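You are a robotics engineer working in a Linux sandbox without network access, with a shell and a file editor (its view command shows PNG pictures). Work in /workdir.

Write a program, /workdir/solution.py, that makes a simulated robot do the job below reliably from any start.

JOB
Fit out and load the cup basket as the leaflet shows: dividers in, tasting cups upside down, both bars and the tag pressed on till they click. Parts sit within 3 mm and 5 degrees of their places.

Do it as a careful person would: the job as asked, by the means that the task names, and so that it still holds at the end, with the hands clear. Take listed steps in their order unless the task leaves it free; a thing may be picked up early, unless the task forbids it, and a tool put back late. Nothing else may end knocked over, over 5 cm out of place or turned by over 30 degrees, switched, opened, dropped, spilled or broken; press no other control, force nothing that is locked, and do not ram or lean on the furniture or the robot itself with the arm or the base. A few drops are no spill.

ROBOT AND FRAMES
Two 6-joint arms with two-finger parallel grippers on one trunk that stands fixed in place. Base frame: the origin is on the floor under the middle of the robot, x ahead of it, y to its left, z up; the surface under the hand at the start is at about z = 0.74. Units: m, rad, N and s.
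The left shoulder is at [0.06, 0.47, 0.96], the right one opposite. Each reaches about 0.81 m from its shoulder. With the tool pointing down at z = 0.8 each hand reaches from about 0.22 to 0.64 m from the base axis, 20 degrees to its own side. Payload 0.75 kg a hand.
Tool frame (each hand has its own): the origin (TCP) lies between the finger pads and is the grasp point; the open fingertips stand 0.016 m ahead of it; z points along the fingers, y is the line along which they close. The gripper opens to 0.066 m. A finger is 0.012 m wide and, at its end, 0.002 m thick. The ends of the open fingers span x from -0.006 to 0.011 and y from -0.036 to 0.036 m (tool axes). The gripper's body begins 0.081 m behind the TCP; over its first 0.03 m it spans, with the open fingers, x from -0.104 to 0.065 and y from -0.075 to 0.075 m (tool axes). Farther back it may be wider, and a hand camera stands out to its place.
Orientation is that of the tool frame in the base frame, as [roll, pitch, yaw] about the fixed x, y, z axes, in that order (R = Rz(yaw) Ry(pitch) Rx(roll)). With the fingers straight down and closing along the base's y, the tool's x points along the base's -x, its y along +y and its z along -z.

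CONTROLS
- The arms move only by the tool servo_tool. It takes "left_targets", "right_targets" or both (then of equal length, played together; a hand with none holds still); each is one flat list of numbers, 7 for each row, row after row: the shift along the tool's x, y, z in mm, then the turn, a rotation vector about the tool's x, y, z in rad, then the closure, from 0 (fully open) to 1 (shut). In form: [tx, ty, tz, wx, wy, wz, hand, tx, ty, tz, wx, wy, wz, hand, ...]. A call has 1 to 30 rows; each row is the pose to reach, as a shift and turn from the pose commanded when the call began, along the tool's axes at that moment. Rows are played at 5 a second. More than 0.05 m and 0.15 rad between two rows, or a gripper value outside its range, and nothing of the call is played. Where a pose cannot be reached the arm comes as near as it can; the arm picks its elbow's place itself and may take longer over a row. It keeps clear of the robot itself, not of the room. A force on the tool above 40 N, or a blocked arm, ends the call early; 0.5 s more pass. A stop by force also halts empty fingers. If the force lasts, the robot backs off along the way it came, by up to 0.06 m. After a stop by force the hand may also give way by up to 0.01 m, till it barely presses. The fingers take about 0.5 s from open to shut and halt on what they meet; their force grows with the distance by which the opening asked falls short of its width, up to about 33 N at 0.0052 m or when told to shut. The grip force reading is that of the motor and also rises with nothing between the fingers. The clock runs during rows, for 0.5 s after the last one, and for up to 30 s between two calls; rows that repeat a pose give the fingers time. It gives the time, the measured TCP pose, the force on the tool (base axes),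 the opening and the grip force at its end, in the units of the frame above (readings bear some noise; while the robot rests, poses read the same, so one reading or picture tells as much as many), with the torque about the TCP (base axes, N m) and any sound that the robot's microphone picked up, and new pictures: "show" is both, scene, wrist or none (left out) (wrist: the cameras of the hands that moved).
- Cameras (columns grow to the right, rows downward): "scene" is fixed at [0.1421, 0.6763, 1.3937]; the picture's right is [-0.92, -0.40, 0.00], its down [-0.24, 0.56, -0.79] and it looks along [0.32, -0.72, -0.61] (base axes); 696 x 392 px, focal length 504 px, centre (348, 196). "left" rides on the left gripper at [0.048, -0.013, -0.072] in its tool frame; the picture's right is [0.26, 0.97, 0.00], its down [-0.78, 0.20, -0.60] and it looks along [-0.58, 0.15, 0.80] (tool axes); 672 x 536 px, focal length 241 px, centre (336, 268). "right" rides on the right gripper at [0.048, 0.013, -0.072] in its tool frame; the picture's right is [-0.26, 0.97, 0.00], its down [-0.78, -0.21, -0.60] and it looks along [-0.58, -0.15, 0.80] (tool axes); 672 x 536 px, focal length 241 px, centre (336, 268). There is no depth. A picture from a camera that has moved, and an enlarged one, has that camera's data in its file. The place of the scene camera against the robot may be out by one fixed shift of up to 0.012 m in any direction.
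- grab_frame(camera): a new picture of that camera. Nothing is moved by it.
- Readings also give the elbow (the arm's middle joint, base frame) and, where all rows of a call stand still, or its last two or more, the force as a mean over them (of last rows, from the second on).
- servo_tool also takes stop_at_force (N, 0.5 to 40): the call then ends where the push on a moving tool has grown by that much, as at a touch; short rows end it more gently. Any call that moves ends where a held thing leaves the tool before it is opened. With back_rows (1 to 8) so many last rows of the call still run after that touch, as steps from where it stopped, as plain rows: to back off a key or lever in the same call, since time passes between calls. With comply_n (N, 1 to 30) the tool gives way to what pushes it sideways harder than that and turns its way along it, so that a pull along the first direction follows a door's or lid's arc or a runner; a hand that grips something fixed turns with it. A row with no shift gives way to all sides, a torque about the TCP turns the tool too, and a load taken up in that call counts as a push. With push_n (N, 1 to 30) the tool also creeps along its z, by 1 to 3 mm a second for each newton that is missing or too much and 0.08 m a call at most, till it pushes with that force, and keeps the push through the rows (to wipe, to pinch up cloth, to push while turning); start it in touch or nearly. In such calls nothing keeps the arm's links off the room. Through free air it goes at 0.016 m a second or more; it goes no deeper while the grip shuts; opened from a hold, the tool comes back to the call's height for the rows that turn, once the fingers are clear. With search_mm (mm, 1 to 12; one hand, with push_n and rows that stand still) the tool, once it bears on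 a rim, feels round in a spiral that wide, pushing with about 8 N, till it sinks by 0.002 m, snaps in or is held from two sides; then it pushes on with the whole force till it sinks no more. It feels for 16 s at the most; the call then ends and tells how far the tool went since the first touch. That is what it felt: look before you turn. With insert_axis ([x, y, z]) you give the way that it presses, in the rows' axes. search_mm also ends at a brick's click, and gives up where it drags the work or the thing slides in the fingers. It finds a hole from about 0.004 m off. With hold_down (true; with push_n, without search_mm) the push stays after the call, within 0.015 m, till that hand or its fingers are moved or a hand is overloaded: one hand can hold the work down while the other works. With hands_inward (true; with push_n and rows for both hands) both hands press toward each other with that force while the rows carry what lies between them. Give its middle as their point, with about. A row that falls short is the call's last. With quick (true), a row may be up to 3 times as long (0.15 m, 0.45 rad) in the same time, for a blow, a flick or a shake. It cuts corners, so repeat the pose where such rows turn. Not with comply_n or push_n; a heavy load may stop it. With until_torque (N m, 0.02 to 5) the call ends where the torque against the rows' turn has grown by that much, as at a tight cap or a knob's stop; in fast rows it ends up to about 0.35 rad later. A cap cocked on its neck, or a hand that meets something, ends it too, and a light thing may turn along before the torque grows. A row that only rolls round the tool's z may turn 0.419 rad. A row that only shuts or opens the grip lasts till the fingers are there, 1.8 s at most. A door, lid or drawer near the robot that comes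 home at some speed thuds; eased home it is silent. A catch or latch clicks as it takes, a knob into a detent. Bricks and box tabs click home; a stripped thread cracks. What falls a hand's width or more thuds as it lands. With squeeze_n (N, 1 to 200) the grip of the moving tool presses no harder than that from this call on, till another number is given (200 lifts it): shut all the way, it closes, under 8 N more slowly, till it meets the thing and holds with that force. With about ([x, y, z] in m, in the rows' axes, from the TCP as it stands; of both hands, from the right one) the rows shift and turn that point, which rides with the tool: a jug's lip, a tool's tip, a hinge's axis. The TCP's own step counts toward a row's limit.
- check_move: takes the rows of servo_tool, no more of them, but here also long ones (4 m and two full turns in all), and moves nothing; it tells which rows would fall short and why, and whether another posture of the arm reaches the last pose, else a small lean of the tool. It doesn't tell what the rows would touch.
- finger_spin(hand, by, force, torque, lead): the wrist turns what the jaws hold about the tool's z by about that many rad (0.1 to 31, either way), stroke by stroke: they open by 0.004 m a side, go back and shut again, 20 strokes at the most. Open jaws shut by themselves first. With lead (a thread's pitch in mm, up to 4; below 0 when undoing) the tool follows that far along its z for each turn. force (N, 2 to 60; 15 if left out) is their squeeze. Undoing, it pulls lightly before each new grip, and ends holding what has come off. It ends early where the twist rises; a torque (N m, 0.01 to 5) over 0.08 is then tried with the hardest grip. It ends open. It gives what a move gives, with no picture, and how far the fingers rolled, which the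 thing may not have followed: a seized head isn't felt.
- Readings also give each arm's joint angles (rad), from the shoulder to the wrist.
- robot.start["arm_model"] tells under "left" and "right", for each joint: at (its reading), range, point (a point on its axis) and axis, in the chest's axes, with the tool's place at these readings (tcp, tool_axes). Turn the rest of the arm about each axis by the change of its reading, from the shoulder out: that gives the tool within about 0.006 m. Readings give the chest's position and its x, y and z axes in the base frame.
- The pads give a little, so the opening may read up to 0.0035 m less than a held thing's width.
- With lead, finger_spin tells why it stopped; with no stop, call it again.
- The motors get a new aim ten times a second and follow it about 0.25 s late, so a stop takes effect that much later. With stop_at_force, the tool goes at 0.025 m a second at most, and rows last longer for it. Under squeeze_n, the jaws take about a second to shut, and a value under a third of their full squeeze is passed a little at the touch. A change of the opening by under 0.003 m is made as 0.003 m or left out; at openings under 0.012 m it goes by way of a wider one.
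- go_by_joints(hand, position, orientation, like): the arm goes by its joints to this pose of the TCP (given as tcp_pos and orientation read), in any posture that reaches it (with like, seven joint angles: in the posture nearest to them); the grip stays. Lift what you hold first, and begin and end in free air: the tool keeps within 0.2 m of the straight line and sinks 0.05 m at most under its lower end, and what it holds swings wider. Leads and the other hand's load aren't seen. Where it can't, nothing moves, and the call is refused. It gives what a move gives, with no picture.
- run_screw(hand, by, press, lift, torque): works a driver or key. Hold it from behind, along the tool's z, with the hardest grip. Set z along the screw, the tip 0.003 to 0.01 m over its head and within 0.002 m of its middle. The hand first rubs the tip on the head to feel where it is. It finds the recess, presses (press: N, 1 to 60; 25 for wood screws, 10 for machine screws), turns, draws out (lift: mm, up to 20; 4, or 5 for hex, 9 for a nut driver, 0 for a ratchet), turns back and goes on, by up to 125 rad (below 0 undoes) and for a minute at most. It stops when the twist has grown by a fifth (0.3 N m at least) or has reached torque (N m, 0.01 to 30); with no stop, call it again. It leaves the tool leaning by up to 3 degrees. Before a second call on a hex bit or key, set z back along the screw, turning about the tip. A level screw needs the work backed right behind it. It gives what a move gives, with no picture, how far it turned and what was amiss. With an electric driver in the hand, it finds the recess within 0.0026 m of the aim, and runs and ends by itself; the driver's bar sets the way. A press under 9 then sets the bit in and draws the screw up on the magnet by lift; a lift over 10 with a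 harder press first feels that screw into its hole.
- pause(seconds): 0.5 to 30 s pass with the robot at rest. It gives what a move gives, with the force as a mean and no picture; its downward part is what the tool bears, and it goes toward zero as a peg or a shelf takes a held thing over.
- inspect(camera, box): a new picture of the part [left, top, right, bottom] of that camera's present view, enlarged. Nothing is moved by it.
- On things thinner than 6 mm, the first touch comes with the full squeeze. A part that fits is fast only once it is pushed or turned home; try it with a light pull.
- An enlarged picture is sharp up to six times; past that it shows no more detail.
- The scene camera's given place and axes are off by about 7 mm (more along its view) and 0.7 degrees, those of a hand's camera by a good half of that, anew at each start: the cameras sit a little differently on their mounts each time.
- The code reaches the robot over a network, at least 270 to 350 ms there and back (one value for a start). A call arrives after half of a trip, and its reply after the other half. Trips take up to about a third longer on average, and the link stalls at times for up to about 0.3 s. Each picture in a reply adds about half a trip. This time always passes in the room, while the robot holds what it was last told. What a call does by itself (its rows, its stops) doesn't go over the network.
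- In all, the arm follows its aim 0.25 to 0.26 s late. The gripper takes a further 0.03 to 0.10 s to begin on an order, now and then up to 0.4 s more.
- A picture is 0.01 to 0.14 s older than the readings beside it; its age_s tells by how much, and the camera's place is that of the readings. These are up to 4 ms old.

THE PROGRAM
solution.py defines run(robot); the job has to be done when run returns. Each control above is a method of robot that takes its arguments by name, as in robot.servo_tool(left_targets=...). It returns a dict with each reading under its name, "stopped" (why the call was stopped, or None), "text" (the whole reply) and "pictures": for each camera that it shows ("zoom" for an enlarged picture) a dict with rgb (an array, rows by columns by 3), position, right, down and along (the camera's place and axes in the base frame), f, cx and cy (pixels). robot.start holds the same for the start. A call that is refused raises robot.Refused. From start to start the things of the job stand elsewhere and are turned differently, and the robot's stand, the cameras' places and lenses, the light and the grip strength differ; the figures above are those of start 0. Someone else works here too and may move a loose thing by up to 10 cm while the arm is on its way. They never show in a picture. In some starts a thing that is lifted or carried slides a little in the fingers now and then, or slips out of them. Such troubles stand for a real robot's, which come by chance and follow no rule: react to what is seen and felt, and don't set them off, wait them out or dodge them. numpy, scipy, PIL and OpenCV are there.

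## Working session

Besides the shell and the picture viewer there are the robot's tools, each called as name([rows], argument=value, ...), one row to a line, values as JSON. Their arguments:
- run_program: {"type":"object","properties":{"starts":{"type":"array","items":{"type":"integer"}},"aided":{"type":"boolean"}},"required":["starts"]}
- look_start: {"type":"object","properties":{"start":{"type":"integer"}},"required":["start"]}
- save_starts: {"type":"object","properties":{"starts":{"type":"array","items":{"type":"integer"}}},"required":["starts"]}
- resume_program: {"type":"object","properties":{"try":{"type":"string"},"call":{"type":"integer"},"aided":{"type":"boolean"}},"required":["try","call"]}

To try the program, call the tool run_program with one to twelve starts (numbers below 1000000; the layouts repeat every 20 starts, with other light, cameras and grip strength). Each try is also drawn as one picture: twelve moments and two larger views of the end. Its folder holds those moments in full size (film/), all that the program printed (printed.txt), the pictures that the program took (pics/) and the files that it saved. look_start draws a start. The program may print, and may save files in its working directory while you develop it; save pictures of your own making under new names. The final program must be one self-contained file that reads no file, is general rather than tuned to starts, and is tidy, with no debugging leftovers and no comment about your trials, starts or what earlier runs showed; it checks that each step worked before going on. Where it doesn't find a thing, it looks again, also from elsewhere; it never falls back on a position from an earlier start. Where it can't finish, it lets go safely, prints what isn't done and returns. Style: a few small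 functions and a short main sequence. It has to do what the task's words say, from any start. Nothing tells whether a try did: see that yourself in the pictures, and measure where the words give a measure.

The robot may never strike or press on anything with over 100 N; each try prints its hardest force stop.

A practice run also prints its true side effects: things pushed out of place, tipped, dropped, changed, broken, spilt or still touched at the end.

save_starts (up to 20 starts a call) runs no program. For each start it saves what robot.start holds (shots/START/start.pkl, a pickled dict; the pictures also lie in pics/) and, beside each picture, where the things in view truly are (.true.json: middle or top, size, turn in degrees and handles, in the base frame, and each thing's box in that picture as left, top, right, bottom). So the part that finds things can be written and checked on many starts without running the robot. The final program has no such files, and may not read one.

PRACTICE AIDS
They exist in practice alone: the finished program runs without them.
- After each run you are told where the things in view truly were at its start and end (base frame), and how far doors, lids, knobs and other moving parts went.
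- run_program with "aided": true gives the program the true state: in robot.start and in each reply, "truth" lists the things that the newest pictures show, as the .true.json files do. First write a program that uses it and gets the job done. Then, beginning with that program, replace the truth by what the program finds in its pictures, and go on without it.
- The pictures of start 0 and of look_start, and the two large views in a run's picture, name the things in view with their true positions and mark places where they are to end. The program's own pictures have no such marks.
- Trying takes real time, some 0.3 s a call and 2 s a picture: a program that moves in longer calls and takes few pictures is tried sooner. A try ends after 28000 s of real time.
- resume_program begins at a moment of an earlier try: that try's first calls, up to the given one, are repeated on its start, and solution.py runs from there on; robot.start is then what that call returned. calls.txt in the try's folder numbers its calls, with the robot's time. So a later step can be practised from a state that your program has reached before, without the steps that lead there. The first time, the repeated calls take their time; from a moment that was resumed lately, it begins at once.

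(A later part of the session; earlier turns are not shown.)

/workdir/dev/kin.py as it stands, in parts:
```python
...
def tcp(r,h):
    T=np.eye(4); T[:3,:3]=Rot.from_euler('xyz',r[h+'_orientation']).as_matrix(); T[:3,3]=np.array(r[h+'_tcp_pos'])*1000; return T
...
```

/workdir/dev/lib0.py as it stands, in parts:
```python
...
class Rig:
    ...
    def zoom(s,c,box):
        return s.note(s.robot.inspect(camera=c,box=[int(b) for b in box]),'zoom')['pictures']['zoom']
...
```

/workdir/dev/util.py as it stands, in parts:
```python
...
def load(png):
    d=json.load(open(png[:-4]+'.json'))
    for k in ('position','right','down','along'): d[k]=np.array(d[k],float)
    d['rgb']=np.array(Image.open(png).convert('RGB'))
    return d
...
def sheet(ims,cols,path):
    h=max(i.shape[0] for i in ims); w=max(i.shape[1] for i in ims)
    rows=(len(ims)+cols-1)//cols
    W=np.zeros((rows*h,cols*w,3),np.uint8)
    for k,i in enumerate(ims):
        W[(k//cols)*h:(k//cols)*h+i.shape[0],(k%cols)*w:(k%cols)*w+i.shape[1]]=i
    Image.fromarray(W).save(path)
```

View /workdir/start0/pics/000_scene.png

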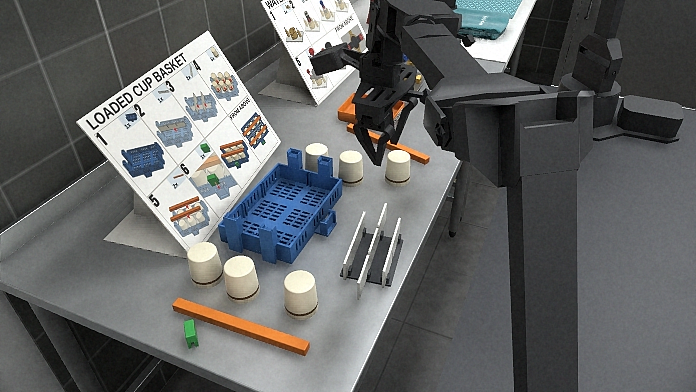

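View /workdir/start0/pics/000_left.png

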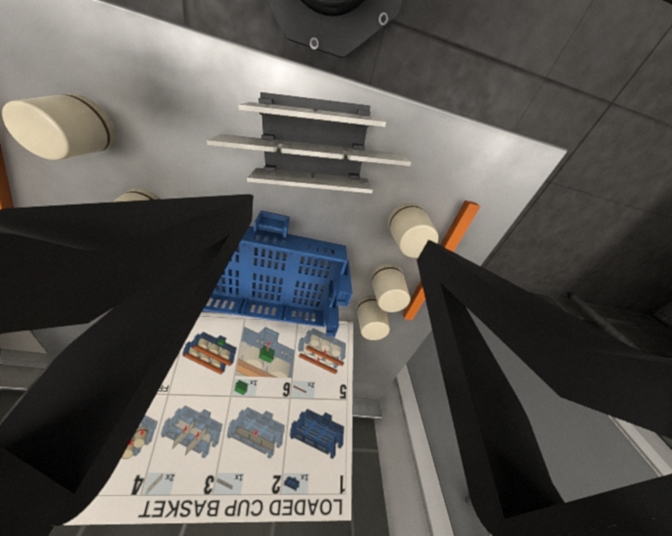

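```bash
cd /workdir && cat solution.py | sed -n '/^def run/,$p'; ls runs/006_start4/pics | head -150 | tr '\n' ' '; ls runs/010_start0/pics | tr '\n' ' '; head -30 runs/010_start0/calls.txt; python3 -c "
import pickle
P,C=pickle.load(open('tmp/bfit2.pkl','rb')); print({k:round(float(v),2) for k,v in P.items()})
s=pickle.load(open('shots/0/start.pkl','rb')); print(s.keys()); print(s['text'])"
```

```text
def run(robot):
    g=Rig(robot); rng=np.random.default_rng(1); D=[]
    for h,s in(('left',1),('right',-1)):
        o='right' if h=='left' else 'left'
        g.to(o,[0.25,-s*0.42,1.05],DOWN)
        R=tool(-20*s,10); p=[0.42,0.2*s,0.92]
        g.note(robot.go_by_joints(hand=h,position=p,orientation=[float(a) for a in Rot.from_matrix(R).as_euler('xyz')]))
        Tc=np.eye(4); Tc[:3,:3]=R; Tc[:3,3]=np.array(p)*1000; qc=ik(h,Tc)
        def goq(q,closure=0.,show='none'):
            nonlocal Tc,qc
            n=int(np.ceil(max(np.abs(q-qc).sum()/0.14,np.linalg.norm(fk(h,q)[:3,3]-Tc[:3,3])/35,1)))
            qs=[qc+(q-qc)*i/n for i in range(1,n+1)]+[q]*(4 if show!='none' else 0); q0=ik(h,tcp(g.last,h))
            for k in range(0,len(qs),30):
                r=g.note(robot.servo_tool(**{h+'_targets':rows_for(Tc,[fk(h,x) for x in qs[k:k+30]],closure)},show=show)); Tc=fk(h,qs[k:k+30][-1])
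            qc=q; D.append((h,q,q0,ik(h,tcp(r,h)),r['stopped'],r[h+'_ft_force'],r[h+'_finger_gap']))
        for c in(0,0.3,0.6,0.9,1,0): goq(qc,c,'wrist')
        for i in range(12):
            az=-s*rng.uniform(20,55); tilt=rng.uniform(0,35); T=np.eye(4); T[:3,:3]=tool(az+rng.uniform(-45,45),tilt)
            z=rng.uniform(870,930); wz=z-L3*T[2,2]-960; d=rng.uniform(400,596) if i%2 else rng.uniform(560,596); r=np.sqrt(d*d-wz*wz)
            T[:3,3]=SHOULDER[h]+[r*np.cos(np.radians(az)),r*np.sin(np.radians(az)),wz]+L3*T[:3,2]
            if T[0,3]>560: continue
            q=ik(h,T); goq(q); goq(q+np.array([.03,-.06,.04,.03,.03,.03])); goq(q)
    pickle.dump(D,open('band.pkl','wb'))
000_left.json 000_left.png 000_right.json 000_right.png 000_scene.json 000_scene.png 005_left.json 005_left.png 006_zoom.json 006_zoom.png 010_left.json 010_left.png 011_zoom.json 011_zoom.png 012_zoom.json 012_zoom.png 016_left.json 016_left.png 017_zoom.json 017_zoom.png 018_zoom.json 018_zoom.png 019_zoom.json 019_zoom.png 025_left.json 025_left.png 026_zoom.json 026_zoom.png 027_zoom.json 027_zoom.png 031_left.json 031_left.png 032_zoom.json 032_zoom.png 033_zoom.json 033_zoom.png 034_zoom.json 034_zoom.png 039_left.json 039_left.png 040_zoom.json 040_zoom.png 041_zoom.json 041_zoom.png 047_left.json 047_left.png 048_zoom.json 048_zoom.png 052_left.json 052_left.png 053_zoom.json 053_zoom.png 057_left.json 057_left.png 058_zoom.json 058_zoom.png 062_left.json 062_left.png 063_zoom.json 063_zoom.png 068_left.json 068_left.png 069_zoom.json 069_zoom.png 076_left.json 076_left.png 077_zoom.json 077_zoom.png 084_left.json 084_left.png 085_zoom.json 085_zoom.png 091_left.json 091_left.png 092_zoom.json 092_zoom.png 096_left.json 096_left.png 097_zoom.json 097_zoom.png 100_left.json 100_left.png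 101_zoom.json 101_zoom.png 105_left.json 105_left.png 106_zoom.json 106_zoom.png 112_right.json 112_right.png 113_zoom.json 113_zoom.png 114_zoom.json 114_zoom.png 115_zoom.json 115_zoom.png 116_zoom.json 116_zoom.png 120_right.json 120_right.png 121_zoom.json 121_zoom.png 122_zoom.json 122_zoom.png 123_zoom.json 123_zoom.png 124_zoom.json 124_zoom.png 126_scene.json 126_scene.png 127_zoom.json 127_zoom.png 128_zoom.json 128_zoom.png 000_left.json 000_left.png 000_right.json 000_right.png 000_scene.json 000_scene.png 003_left.json 003_left.png 005_left.json 005_left.png 006_left.json 006_left.png 007_left.json 007_left.png 009_left.json 009_left.png 010_left.json 010_left.png 054_right.json 054_right.png 055_right.json 055_right.png 057_right.json 057_right.png 058_right.json 058_right.png 059_right.json 059_right.png 061_right.json 061_right.png 1 2.5 s servo_tool
2 4.2 s go_by_joints
3 6.1 s servo_tool
4 8.4 s servo_tool
5 10.7 s servo_tool
6 13.0 s servo_tool
7 15.2 s servo_tool
8 17.7 s servo_tool
9 23.0 s servo_tool
10 24.2 s servo_tool
11 25.6 s servo_tool
12 30.5 s servo_tool
13 31.8 s servo_tool
14 33.0 s servo_tool
15 37.6 s servo_tool
16 38.9 s servo_tool
17 40.2 s servo_tool
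18 43.7 s servo_tool
19 45.0 s servo_tool
20 46.3 s servo_tool
21 50.7 s servo_tool
22 52.0 s servo_tool
23 53.3 s servo_tool
24 55.5 s servo_tool
25 56.9 s servo_tool
26 58.2 s servo_tool
27 61.1 s servo_tool
28 62.4 s servo_tool
29 63.7 s servo_tool
30 68.4 s servo_tool
{'W': 76.02, 'L': 111.92, 't': 4.14, 'H': 39.88, 'F': 4.0, 'cx': 36.01, 'cy': 72.0, 'hx': 20.0, 'hy': 11.0, 'sx': 15.6, 'sy': 5.63, 'wp': 11.98, 'ws': 5.94, 'wz0': 14.54, 'wz1': 32.06, 'gg': 2.3, 'go': 5.59, 'gd': 102.97, 'gh': 38.62, 'gt': 41.3, 'pw': 13.52, 'pi': 9.33, 'p0': 109.58, 'p1': 123.91, 'pb': 119.84, 'pc': 119.96, 'pf': 66.91, 'ph': 74.29, 'pt': 77.93, 'tx0': 104.91, 'tw': 21.02, 'tf': 3.09, 'c0': 102.95, 'c1': 88.97, 'ci': 16.42, 'co': 20.96, 'ch': 29.41, 'ct': 34.3, 'r0': 98.06, 'r1': 94.45, 'rh': 26.43, 'rt': 29.21}
dict_keys(['stopped', 'text', 'time', 'left_tcp_pos', 'left_orientation', 'left_ft_force', 'left_wrist_torque', 'left_finger_gap', 'left_gripper_force', 'left_joint angles', 'left_elbow', 'right_tcp_pos', 'right_orientation', 'right_ft_force', 'right_wrist_torque', 'right_finger_gap', 'right_gripper_force', 'right_joint angles', 'right_elbow', 'chest position', 'chest axes', 'pictures', 'arm_model'])
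time: 0.0
left_tcp_pos: [0.3442, 0.0765, 0.9989]
left_orientation: [3.122, -0.014, 3.136]
left_ft_force: [0.6, -0.1, -0.4]
left_wrist_torque: [0.0, 0.0, 0.01]
left_finger_gap: 0.066
left_gripper_force: 0.1
left_joint angles: [0.946, 0.475, 0.0, 1.098, 0.0, 1.593, 0.939]
left_elbow: [0.1709, 0.3161, 1.199]
right_tcp_pos: [0.3486, -0.2299, 0.9863]
right_orientation: [-3.13, -0.014, -3.138]
right_ft_force: [0.3, 0.0, -0.2]
right_wrist_torque: [-0.01, 0.01, 0.01]
right_finger_gap: 0.066
right_gripper_force: 0.1
right_joint angles: [0.693, 0.093, 0.0, 1.705, 0.0, 1.365, 0.689]
right_elbow: [0.1269, -0.414, 1.253]
chest position: [0.0, 0.0001, 0.9599]
chest axes: [[1.0, 0.0, 0.0], [0.0, 1.0, 0.0], [0.0, 0.0, 1.0]]
```

```bash
cd /workdir/dev && python3 -c "
from util import *
ims=[load('../runs/010_start0/pics/%s.png'%n)['rgb'][120:420,136:536] for n in ('003_left','005_left','006_left','007_left','009_left','059_right')]
ims=[(255*(i/255.)**0.6).astype(np.uint8) for i in ims]
sheet(ims,3,'../tmp/a.png')
ims=[load('../runs/006_start4/pics/%s_zoom.png'%n)['rgb'] for n in ('063','069','077','085','092','097','101','106','128')]
sheet([cv2.resize(i,(448,357),interpolation=cv2.INTER_AREA) for i in ims],3,'../tmp/b.png')
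"
```

```text
(no output)
```

View /workdir/tmp/a.png

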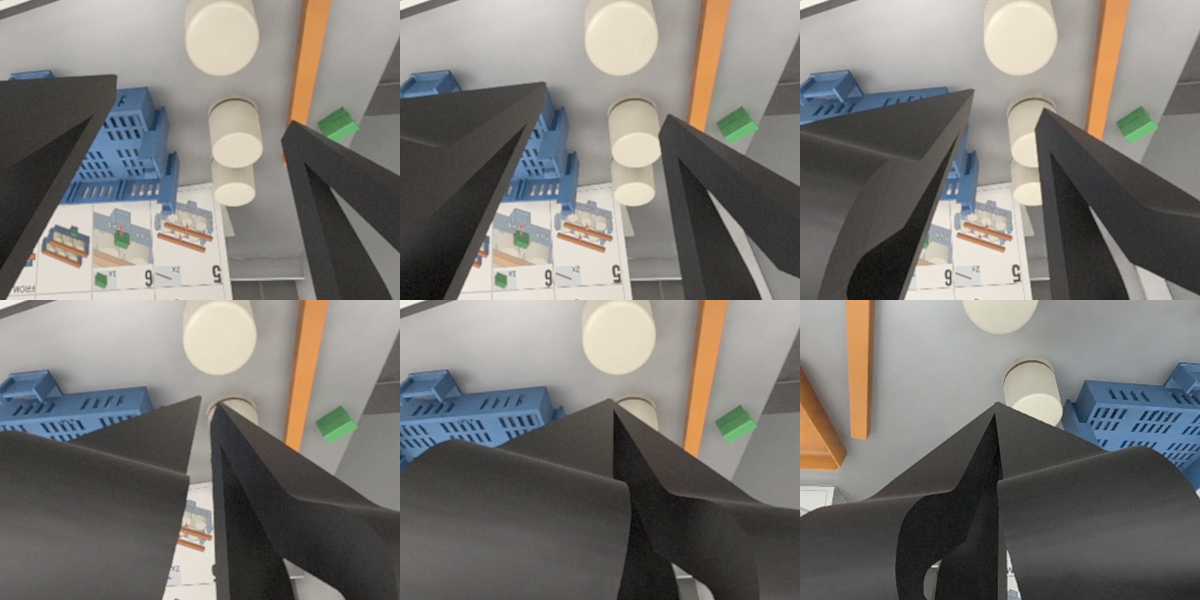

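View /workdir/tmp/b.png

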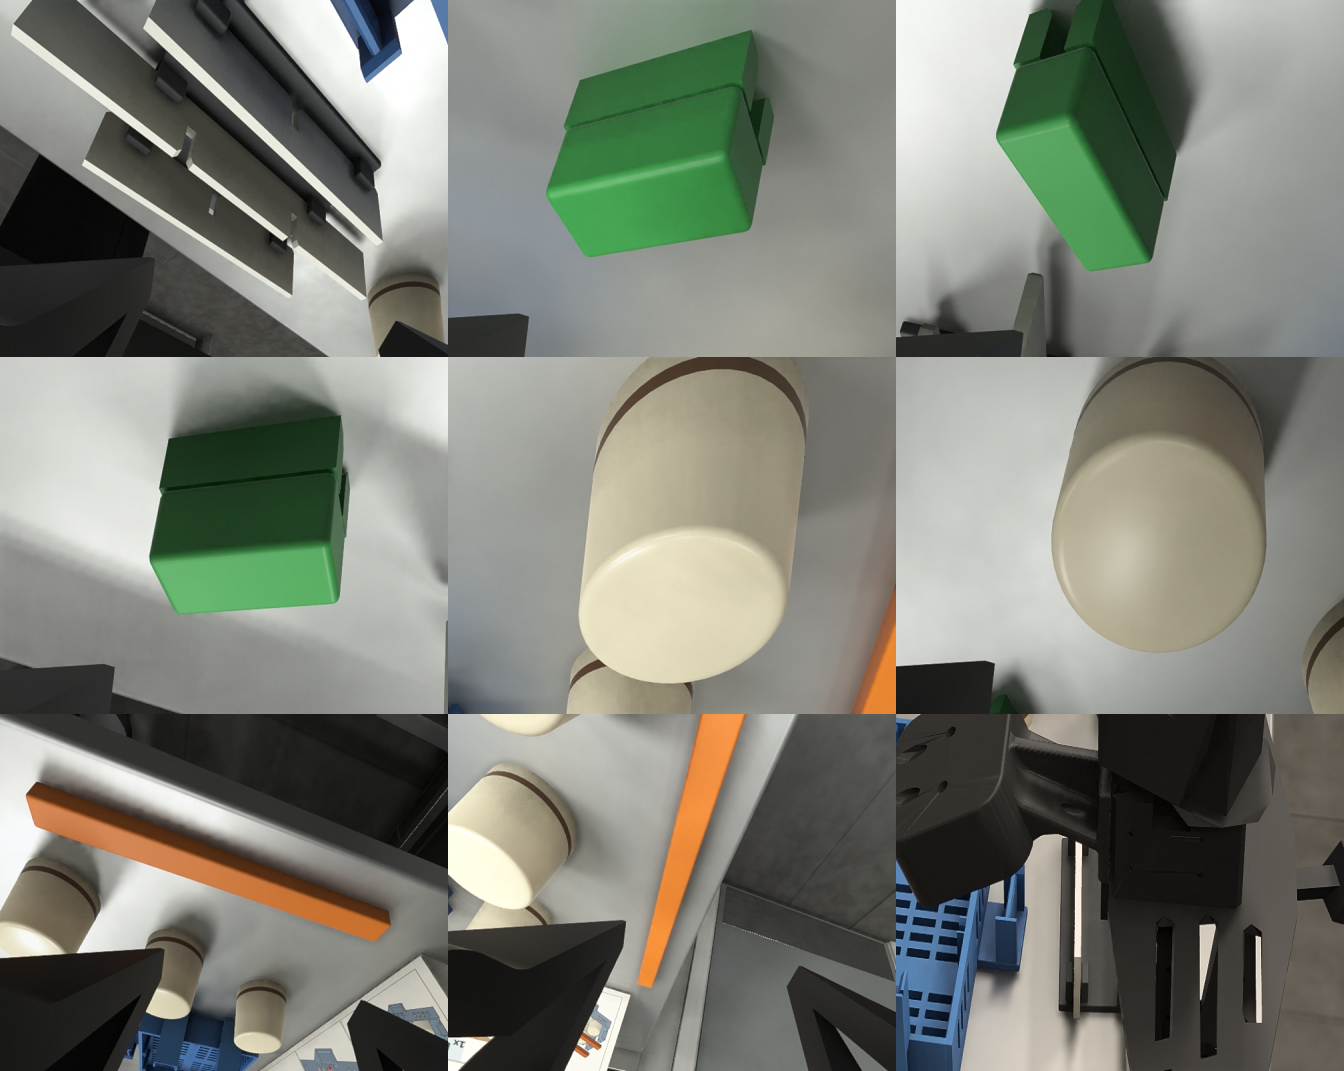

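```bash
cd /workdir/dev && python3 -c "
from util import *
ims=[]
for s in range(20):
    st=pickle.load(open('../shots/%d/start.pkl'%s,'rb'))
    ims.append(cv2.resize(st['pictures']['left']['rgb'][:360],(336,180),interpolation=cv2.INTER_AREA))
    exec(open('lib0.py').read()); exec(open('kin.py').read())
    out=[]
    for h in('left','right'):
        p=st['pictures'][h]; T=np.eye(4); T[:3,:3]=np.stack([p['right'],p['down'],p['along']],1); T[:3,3]=np.array(p['position'])*1000
        M=np.linalg.inv(tcp(st,h))@T; out+=[p['f'],np.round(M[:3,3],1),np.round(np.degrees(Rot.from_matrix(M[:3,:3]).as_euler('xyz')),1)]
    print(s,*out,st['chest position'])
sheet(ims,4,'../tmp/a.png')
import json
for f in sorted(glob.glob('../runs/00[346]*/pics/*zoom.json'))[::7]:
    d=load(f[:-5]+'.png'); print(f,d['rgb'].shape,d['f'],d['cx'],d['cy'])
print(open(f).read())
"
```

```text
0 241.2 [ 47.8 -13.2 -72.9] [-36.6  -0.   75.2] 241.2 [ 48.3  12.8 -72. ] [-3.660e+01 -1.000e-01  1.049e+02] [0.0, 0.0001, 0.9599]
1 241.2 [ 48.8 -12.6 -72.8] [-36.7  -0.   75.3] 241.2 [ 48.6  12.7 -72.6] [-36.6   0.  104.9] [0.0, -0.0001, 0.9602]
2 241.2 [ 48.6 -12.3 -72.7] [-36.7  -0.1  75.2] 241.2 [ 48.5  12.7 -72.3] [-3.670e+01 -1.000e-01  1.049e+02] [0.0001, -0.0002, 0.9599]
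3 241.2 [ 48.2 -13.1 -72.6] [-36.7  -0.1  75.2] 241.2 [ 48.4  12.9 -72.4] [-36.7   0.  104.8] [-0.0, 0.0001, 0.9601]
4 241.2 [ 48.8 -12.5 -72.5] [-36.7  -0.1  75.2] 241.2 [ 48.6  12.9 -72.3] [-36.7  -0.  104.9] [-0.0001, -0.0, 0.9601]
5 241.2 [ 47.3 -12.9 -72.8] [-36.7   0.   75. ] 241.2 [ 48.4  12.8 -72.5] [-3.670e+01  1.000e-01  1.047e+02] [0.0001, 0.0, 0.9602]
6 241.2 [ 49.1 -13.2 -72.8] [-36.7  -0.   75.1] 241.2 [ 48.1  12.6 -72.3] [-36.6  -0.  104.9] [-0.0001, 0.0001, 0.9599]
7 241.2 [ 48.1 -13.4 -72.5] [-36.6  -0.1  75.2] 241.2 [ 48.1  12.8 -72.6] [-3.650e+01 -1.000e-01  1.048e+02] [0.0001, -0.0, 0.9599]
8 241.2 [ 48.6 -12.2 -72.5] [-36.6   0.   75.1] 241.2 [ 48.3  12.9 -72.2] [-36.6   0.  104.7] [0.0, -0.0001, 0.96]
9 241.2 [ 48.9 -13.  -72.9] [-36.6  -0.1  75.1] 241.2 [ 48.4  12.7 -72.2] [-3.670e+01 -1.000e-01  1.048e+02] [-0.0001, -0.0001, 0.96]
10 241.2 [ 47.7 -12.9 -73.1] [-36.5  -0.   75.2] 241.2 [ 48.2  12.9 -72.2] [-36.6  -0.  104.8] [0.0, 0.0001, 0.96]
11 241.2 [ 48.8 -13.2 -72.7] [-36.6  -0.   75.2] 241.2 [ 48.1  12.8 -72.4] [-36.6  -0.  104.9] [-0.0002, -0.0002, 0.9598]
12 241.2 [ 48.3 -12.6 -72.6] [-36.8  -0.   75.1] 241.2 [ 48.5  12.9 -72.2] [-36.7  -0.  104.8] [0.0, -0.0, 0.9602]
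13 241.2 [ 48.4 -13.1 -72.8] [-36.6  -0.   75.2] 241.2 [ 48.3  12.5 -72.1] [-36.7  -0.  104.9] [0.0, 0.0002, 0.9601]
14 241.2 [ 48.5 -13.  -72.5] [-36.7  -0.1  75.2] 241.2 [ 48.2  12.9 -72.6] [-36.6   0.  104.8] [0.0002, -0.0, 0.9599]
15 241.2 [ 48.7 -12.5 -72.9] [-36.6  -0.   75.2] 241.2 [ 48.4  12.7 -72.5] [-36.6  -0.  104.8] [0.0001, 0.0, 0.96]
16 241.2 [ 48.8 -13.3 -72.7] [-36.5  -0.   75.2] 241.2 [ 48.5  12.7 -72.5] [-3.660e+01 -1.000e-01  1.049e+02] [0.0002, -0.0002, 0.96]
17 241.2 [ 47.6 -12.5 -72.8] [-36.6  -0.   75.2] 241.2 [ 48.5  12.7 -72.1] [-36.7  -0.  104.9] [0.0, -0.0, 0.9598]
18 241.2 [ 48.9 -12.4 -72.6] [-36.6  -0.   75.1] 241.2 [ 48.3  12.7 -72.2] [-3.660e+01  1.000e-01  1.049e+02] [-0.0001, -0.0, 0.96]
19 241.2 [ 48.4 -12.2 -72.6] [-36.7  -0.1  75. ] 241.2 [ 48.2  12.7 -72.5] [-3.670e+01 -1.000e-01  1.047e+02] [-0.0, -0.0, 0.9602]
../runs/003_start0/pics/001_zoom.json (392, 696, 3) 823.9 568.4 287.5
../runs/003_start0/pics/008_zoom.json (392, 696, 3) 1412.3 538.4 170.8
../runs/004_start4/pics/013_zoom.json (536, 672, 3) 410.4 571.6 455.9
../runs/004_start4/pics/036_zoom.json (536, 672, 3) 559.8 91.2 65.0
../runs/006_start4/pics/019_zoom.json (536, 672, 3) 1874.0 856.5 341.8
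../runs/006_start4/pics/041_zoom.json (536, 672, 3) 1002.4 5.7 747.9
../runs/006_start4/pics/085_zoom.json (536, 672, 3) 994.6 408.1 771.0
../runs/006_start4/pics/115_zoom.json (536, 672, 3) 1657.7 -409.6 645.9
../runs/006_start4/pics/128_zoom.json (392, 696, 3) 2328.4 220.1 78.3
{"position": [0.308, 0.7586, 1.4346], "right": [-0.9922, -0.1248, 0.0], "down": [-0.0788, 0.6261, -0.7758], "along": [0.0969, -0.7697, -0.631], "f": 2328.4, "cx": 220.1, "cy": 78.3, "age_s": 0.038}
```

View /workdir/tmp/a.png

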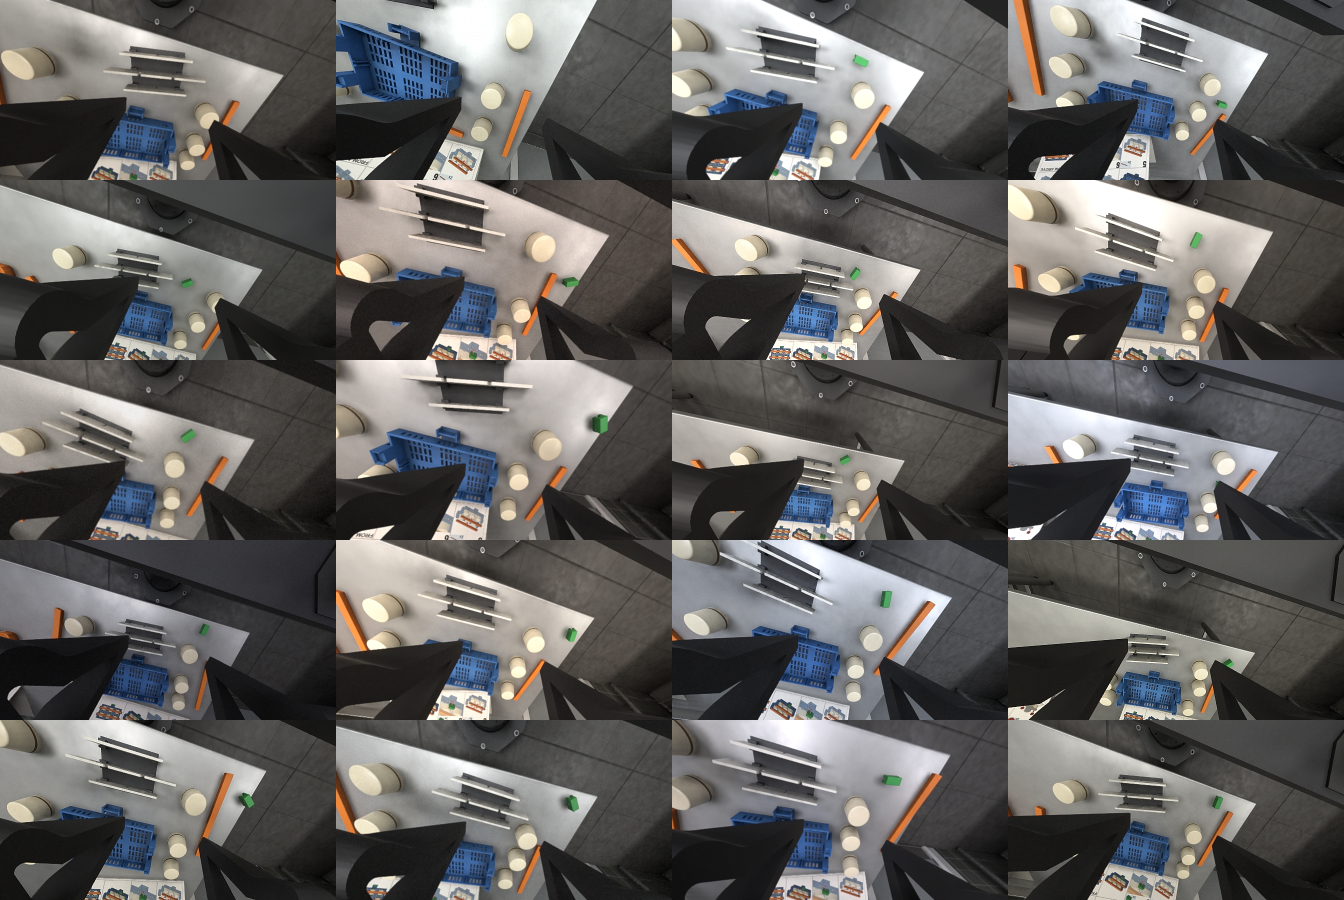

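```bash
cd /workdir/dev && python3 -c "
from util import *
exec(open('lib0.py').read()); exec(open('kin.py').read())
np.set_printoptions(suppress=True,linewidth=200,precision=2)
for run in('004','006'):
  L=pickle.load(open('../runs/%s_start4/log.pkl'%run,'rb')); last=None; n=0
  for tag,r,P in L:
    if 'left_tcp_pos' in r: last=r
    for h in P:
        if h in('left','right') and n<12:
            n+=1
            p=P[h]; T=np.eye(4); T[:3,:3]=np.stack([p['right'],p['down'],p['along']],1); T[:3,3]=np.array(p['position'])*1000
            M=np.linalg.inv(tcp(last,h))@T; print(tag,h,'left_tcp_pos' in r,M[:3,3],np.degrees(Rot.from_matrix(M[:3,:3]).as_euler('xyz')))
print([ (t,list(r.keys())) for t,r,P in L if t in('grab','zoom')][:2])
print([r['text'] for t,r,P in L if t=='move'][3])
for s in range(20):
    st=pickle.load(open('../shots/%d/start.pkl'%s,'rb')); print(s,st['left_tcp_pos'],st['left_finger_gap'],st['right_tcp_pos'],st['right_finger_gap'])
"; cat ../runs/010_start0/pics/003_left.json; cat ../runs/010_start0/pics/010_left.json
```

```text
grab left False [ 48.92 -12.73 -72.65] [-36.69   0.07  75.24]
grab left False [ 48.48 -13.04 -72.75] [-36.7    0.11  75.17]
grab left False [ 48.51 -13.27 -72.73] [-36.69   0.07  75.19]
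grab left False [ 49.17 -12.96 -72.95] [-36.78  -0.    75.23]
grab left False [ 48.95 -12.71 -73.17] [-36.68  -0.07  75.1 ]
grab left False [ 48.42 -13.22 -72.63] [-36.62   0.16  75.16]
grab left False [ 48.66 -13.42 -72.64] [-36.74   0.07  75.2 ]
grab left False [ 48.47 -12.76 -73.07] [-36.69  -0.06  75.2 ]
grab left False [ 48.15 -13.2  -72.7 ] [-36.62   0.07  75.22]
grab left False [ 48.42 -13.37 -72.95] [-36.68   0.07  75.18]
grab left False [ 49.02 -12.8  -73.01] [-36.78  -0.01  75.24]
grab left False [ 48.5  -13.43 -72.84] [-36.74   0.14  75.18]
grab left False [ 48.74 -12.67 -73.04] [-36.75  -0.04  75.14]
grab left False [ 48.07 -13.52 -72.76] [-36.66   0.13  75.17]
grab left False [ 48.59 -13.28 -72.83] [-36.72   0.05  75.1 ]
grab left False [ 48.02 -12.93 -72.67] [-36.58  -0.    75.23]
grab left False [ 48.51 -12.92 -72.91] [-36.71  -0.06  75.22]
grab left False [ 48.22 -13.25 -72.5 ] [-36.67   0.06  75.25]
[('grab', ['stopped', 'text', 'taken']), ('zoom', ['stopped', 'text', '1.90 times; it has an f, cx and cy of its own'])]
time: 19.8
left_tcp_pos: [0.5238, 0.0869, 0.9003]
left_orientation: [3.138, 0.442, 1.574]
left_ft_force: [-6.1, 3.3, -0.4]
left_wrist_torque: [0.03, -0.03, 0.07]
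left_finger_gap: 0.0661
left_gripper_force: 0.1
left_joint angles: [0.571, 0.787, 0.0, 0.948, 0.396, 1.182, -1.105]
left_elbow: [0.2743, 0.332, 1.1297]
right_tcp_pos: [0.2983, -0.3484, 0.9989]
right_orientation: [3.136, -0.002, 3.136]
right_ft_force: [1.2, 0.8, -0.8]
right_wrist_torque: [0.0, 0.03, -0.05]
right_finger_gap: 0.0661
right_gripper_force: 0.1
right_joint angles: [0.468, -0.278, 0.0, 2.072, 0.005, 1.347, 0.469]
right_elbow: [0.0383, -0.481, 1.265]
left joints allow a turn about the tool's z of: [1.92, -4.189]
chest position: [-0.0001, -0.0, 0.9601]
chest axes: [[1.0, 0.0, 0.0], [0.0, 1.0, 0.0], [0.0, 0.0, 1.0]]
0 [0.3442, 0.0765, 0.9989] 0.066 [0.3486, -0.2299, 0.9863] 0.066
1 [0.4728, 0.367, 1.0033] 0.0659 [0.3488, -0.0414, 0.9953] 0.0659
2 [0.3629, 0.2082, 1.0062] 0.0659 [0.3371, -0.1002, 0.9905] 0.0659
3 [0.3331, 0.2535, 1.0788] 0.0659 [0.3485, -0.0434, 0.9616] 0.0659
4 [0.2755, 0.0879, 1.0534] 0.0661 [0.3184, -0.1537, 1.0642] 0.0661
5 [0.3357, 0.1094, 0.988] 0.066 [0.3044, -0.1801, 1.0726] 0.066
6 [0.2742, 0.0929, 1.0541] 0.066 [0.3256, -0.1377, 1.0314] 0.066
7 [0.343, 0.0838, 1.0206] 0.066 [0.4021, -0.3425, 1.0084] 0.066
8 [0.3294, 0.1281, 1.0062] 0.066 [0.3484, -0.2311, 1.0633] 0.066
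9 [0.3748, 0.1834, 0.987] 0.066 [0.3371, -0.1033, 1.0387] 0.066
10 [0.2733, 0.0974, 1.0755] 0.066 [0.2653, -0.1155, 1.0633] 0.066
11 [0.2829, 0.0617, 1.0472] 0.0659 [0.3038, -0.1809, 1.0723] 0.0659
12 [0.2778, 0.0842, 1.0774] 0.0659 [0.3757, -0.1812, 1.0073] 0.0659
13 [0.3166, 0.1584, 1.0392] 0.066 [0.324, -0.1398, 0.9912] 0.066
14 [0.3354, 0.1118, 1.0218] 0.0659 [0.3407, -0.2419, 1.0359] 0.0659
15 [0.2727, 0.0996, 1.0826] 0.066 [0.3104, -0.1703, 1.049] 0.066
16 [0.3465, 0.2349, 1.0049] 0.066 [0.3467, -0.0591, 0.9904] 0.066
17 [0.3309, 0.1229, 0.991] 0.0659 [0.3838, -0.1614, 0.963] 0.0659
18 [0.3747, 0.1844, 0.9921] 0.0659 [0.3923, -0.1381, 0.9628] 0.0659
19 [0.2708, 0.1037, 1.074] 0.0661 [0.2986, -0.1903, 1.0845] 0.0661
{"position": [0.3587, 0.2079, 0.9715], "right": [0.0946, 0.9951, -0.0312], "down": [0.711, -0.0456, 0.7017], "along": [0.6968, -0.0886, -0.7118], "f": 241.2, "cx": 336.0, "cy": 268.0, "age_s": 0.089}{"position": [0.3587, 0.2087, 0.9719], "right": [0.0973, 0.9948, -0.03], "down": [0.7079, -0.0481, 0.7047], "along": [0.6997, -0.0897, -0.7089], "f": 241.2, "cx": 336.0, "cy": 268.0, "age_s": 0.106}
```

```bash
cd /workdir/dev && python3 -c "
from util import *
ims=[load('../runs/010_start%s/pics/%s.png'%n)['rgb'][170:330,176:496] for n in ((0,'003_left'),(0,'006_left'),(10,'054_right'),(15,'003_left'))]
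ims=[cv2.resize((255*(i/255.)**0.45).astype(np.uint8),None,fx=2,fy=2,interpolation=cv2.INTER_CUBIC) for i in ims]
sheet(ims,2,'../tmp/a.png')
"; ls ../runs/010_start1*/pics ../runs/010_start24/pics | grep png | tr '\n' ' '
```

```text
000_left.png 000_right.png 000_scene.png 003_left.png 005_left.png 006_left.png 007_left.png 009_left.png 010_left.png 054_right.png 055_right.png 057_right.png 058_right.png 059_right.png 061_right.png 000_left.png 000_right.png 000_scene.png 003_left.png 005_left.png 006_left.png 007_left.png 009_left.png 010_left.png 054_right.png 055_right.png 057_right.png 058_right.png 059_right.png 061_right.png 000_left.png 000_right.png 000_scene.png 003_left.png 005_left.png 006_left.png 007_left.png 009_left.png 010_left.png 054_right.png 055_right.png 057_right.png 058_right.png 059_right.png 061_right.png 
```

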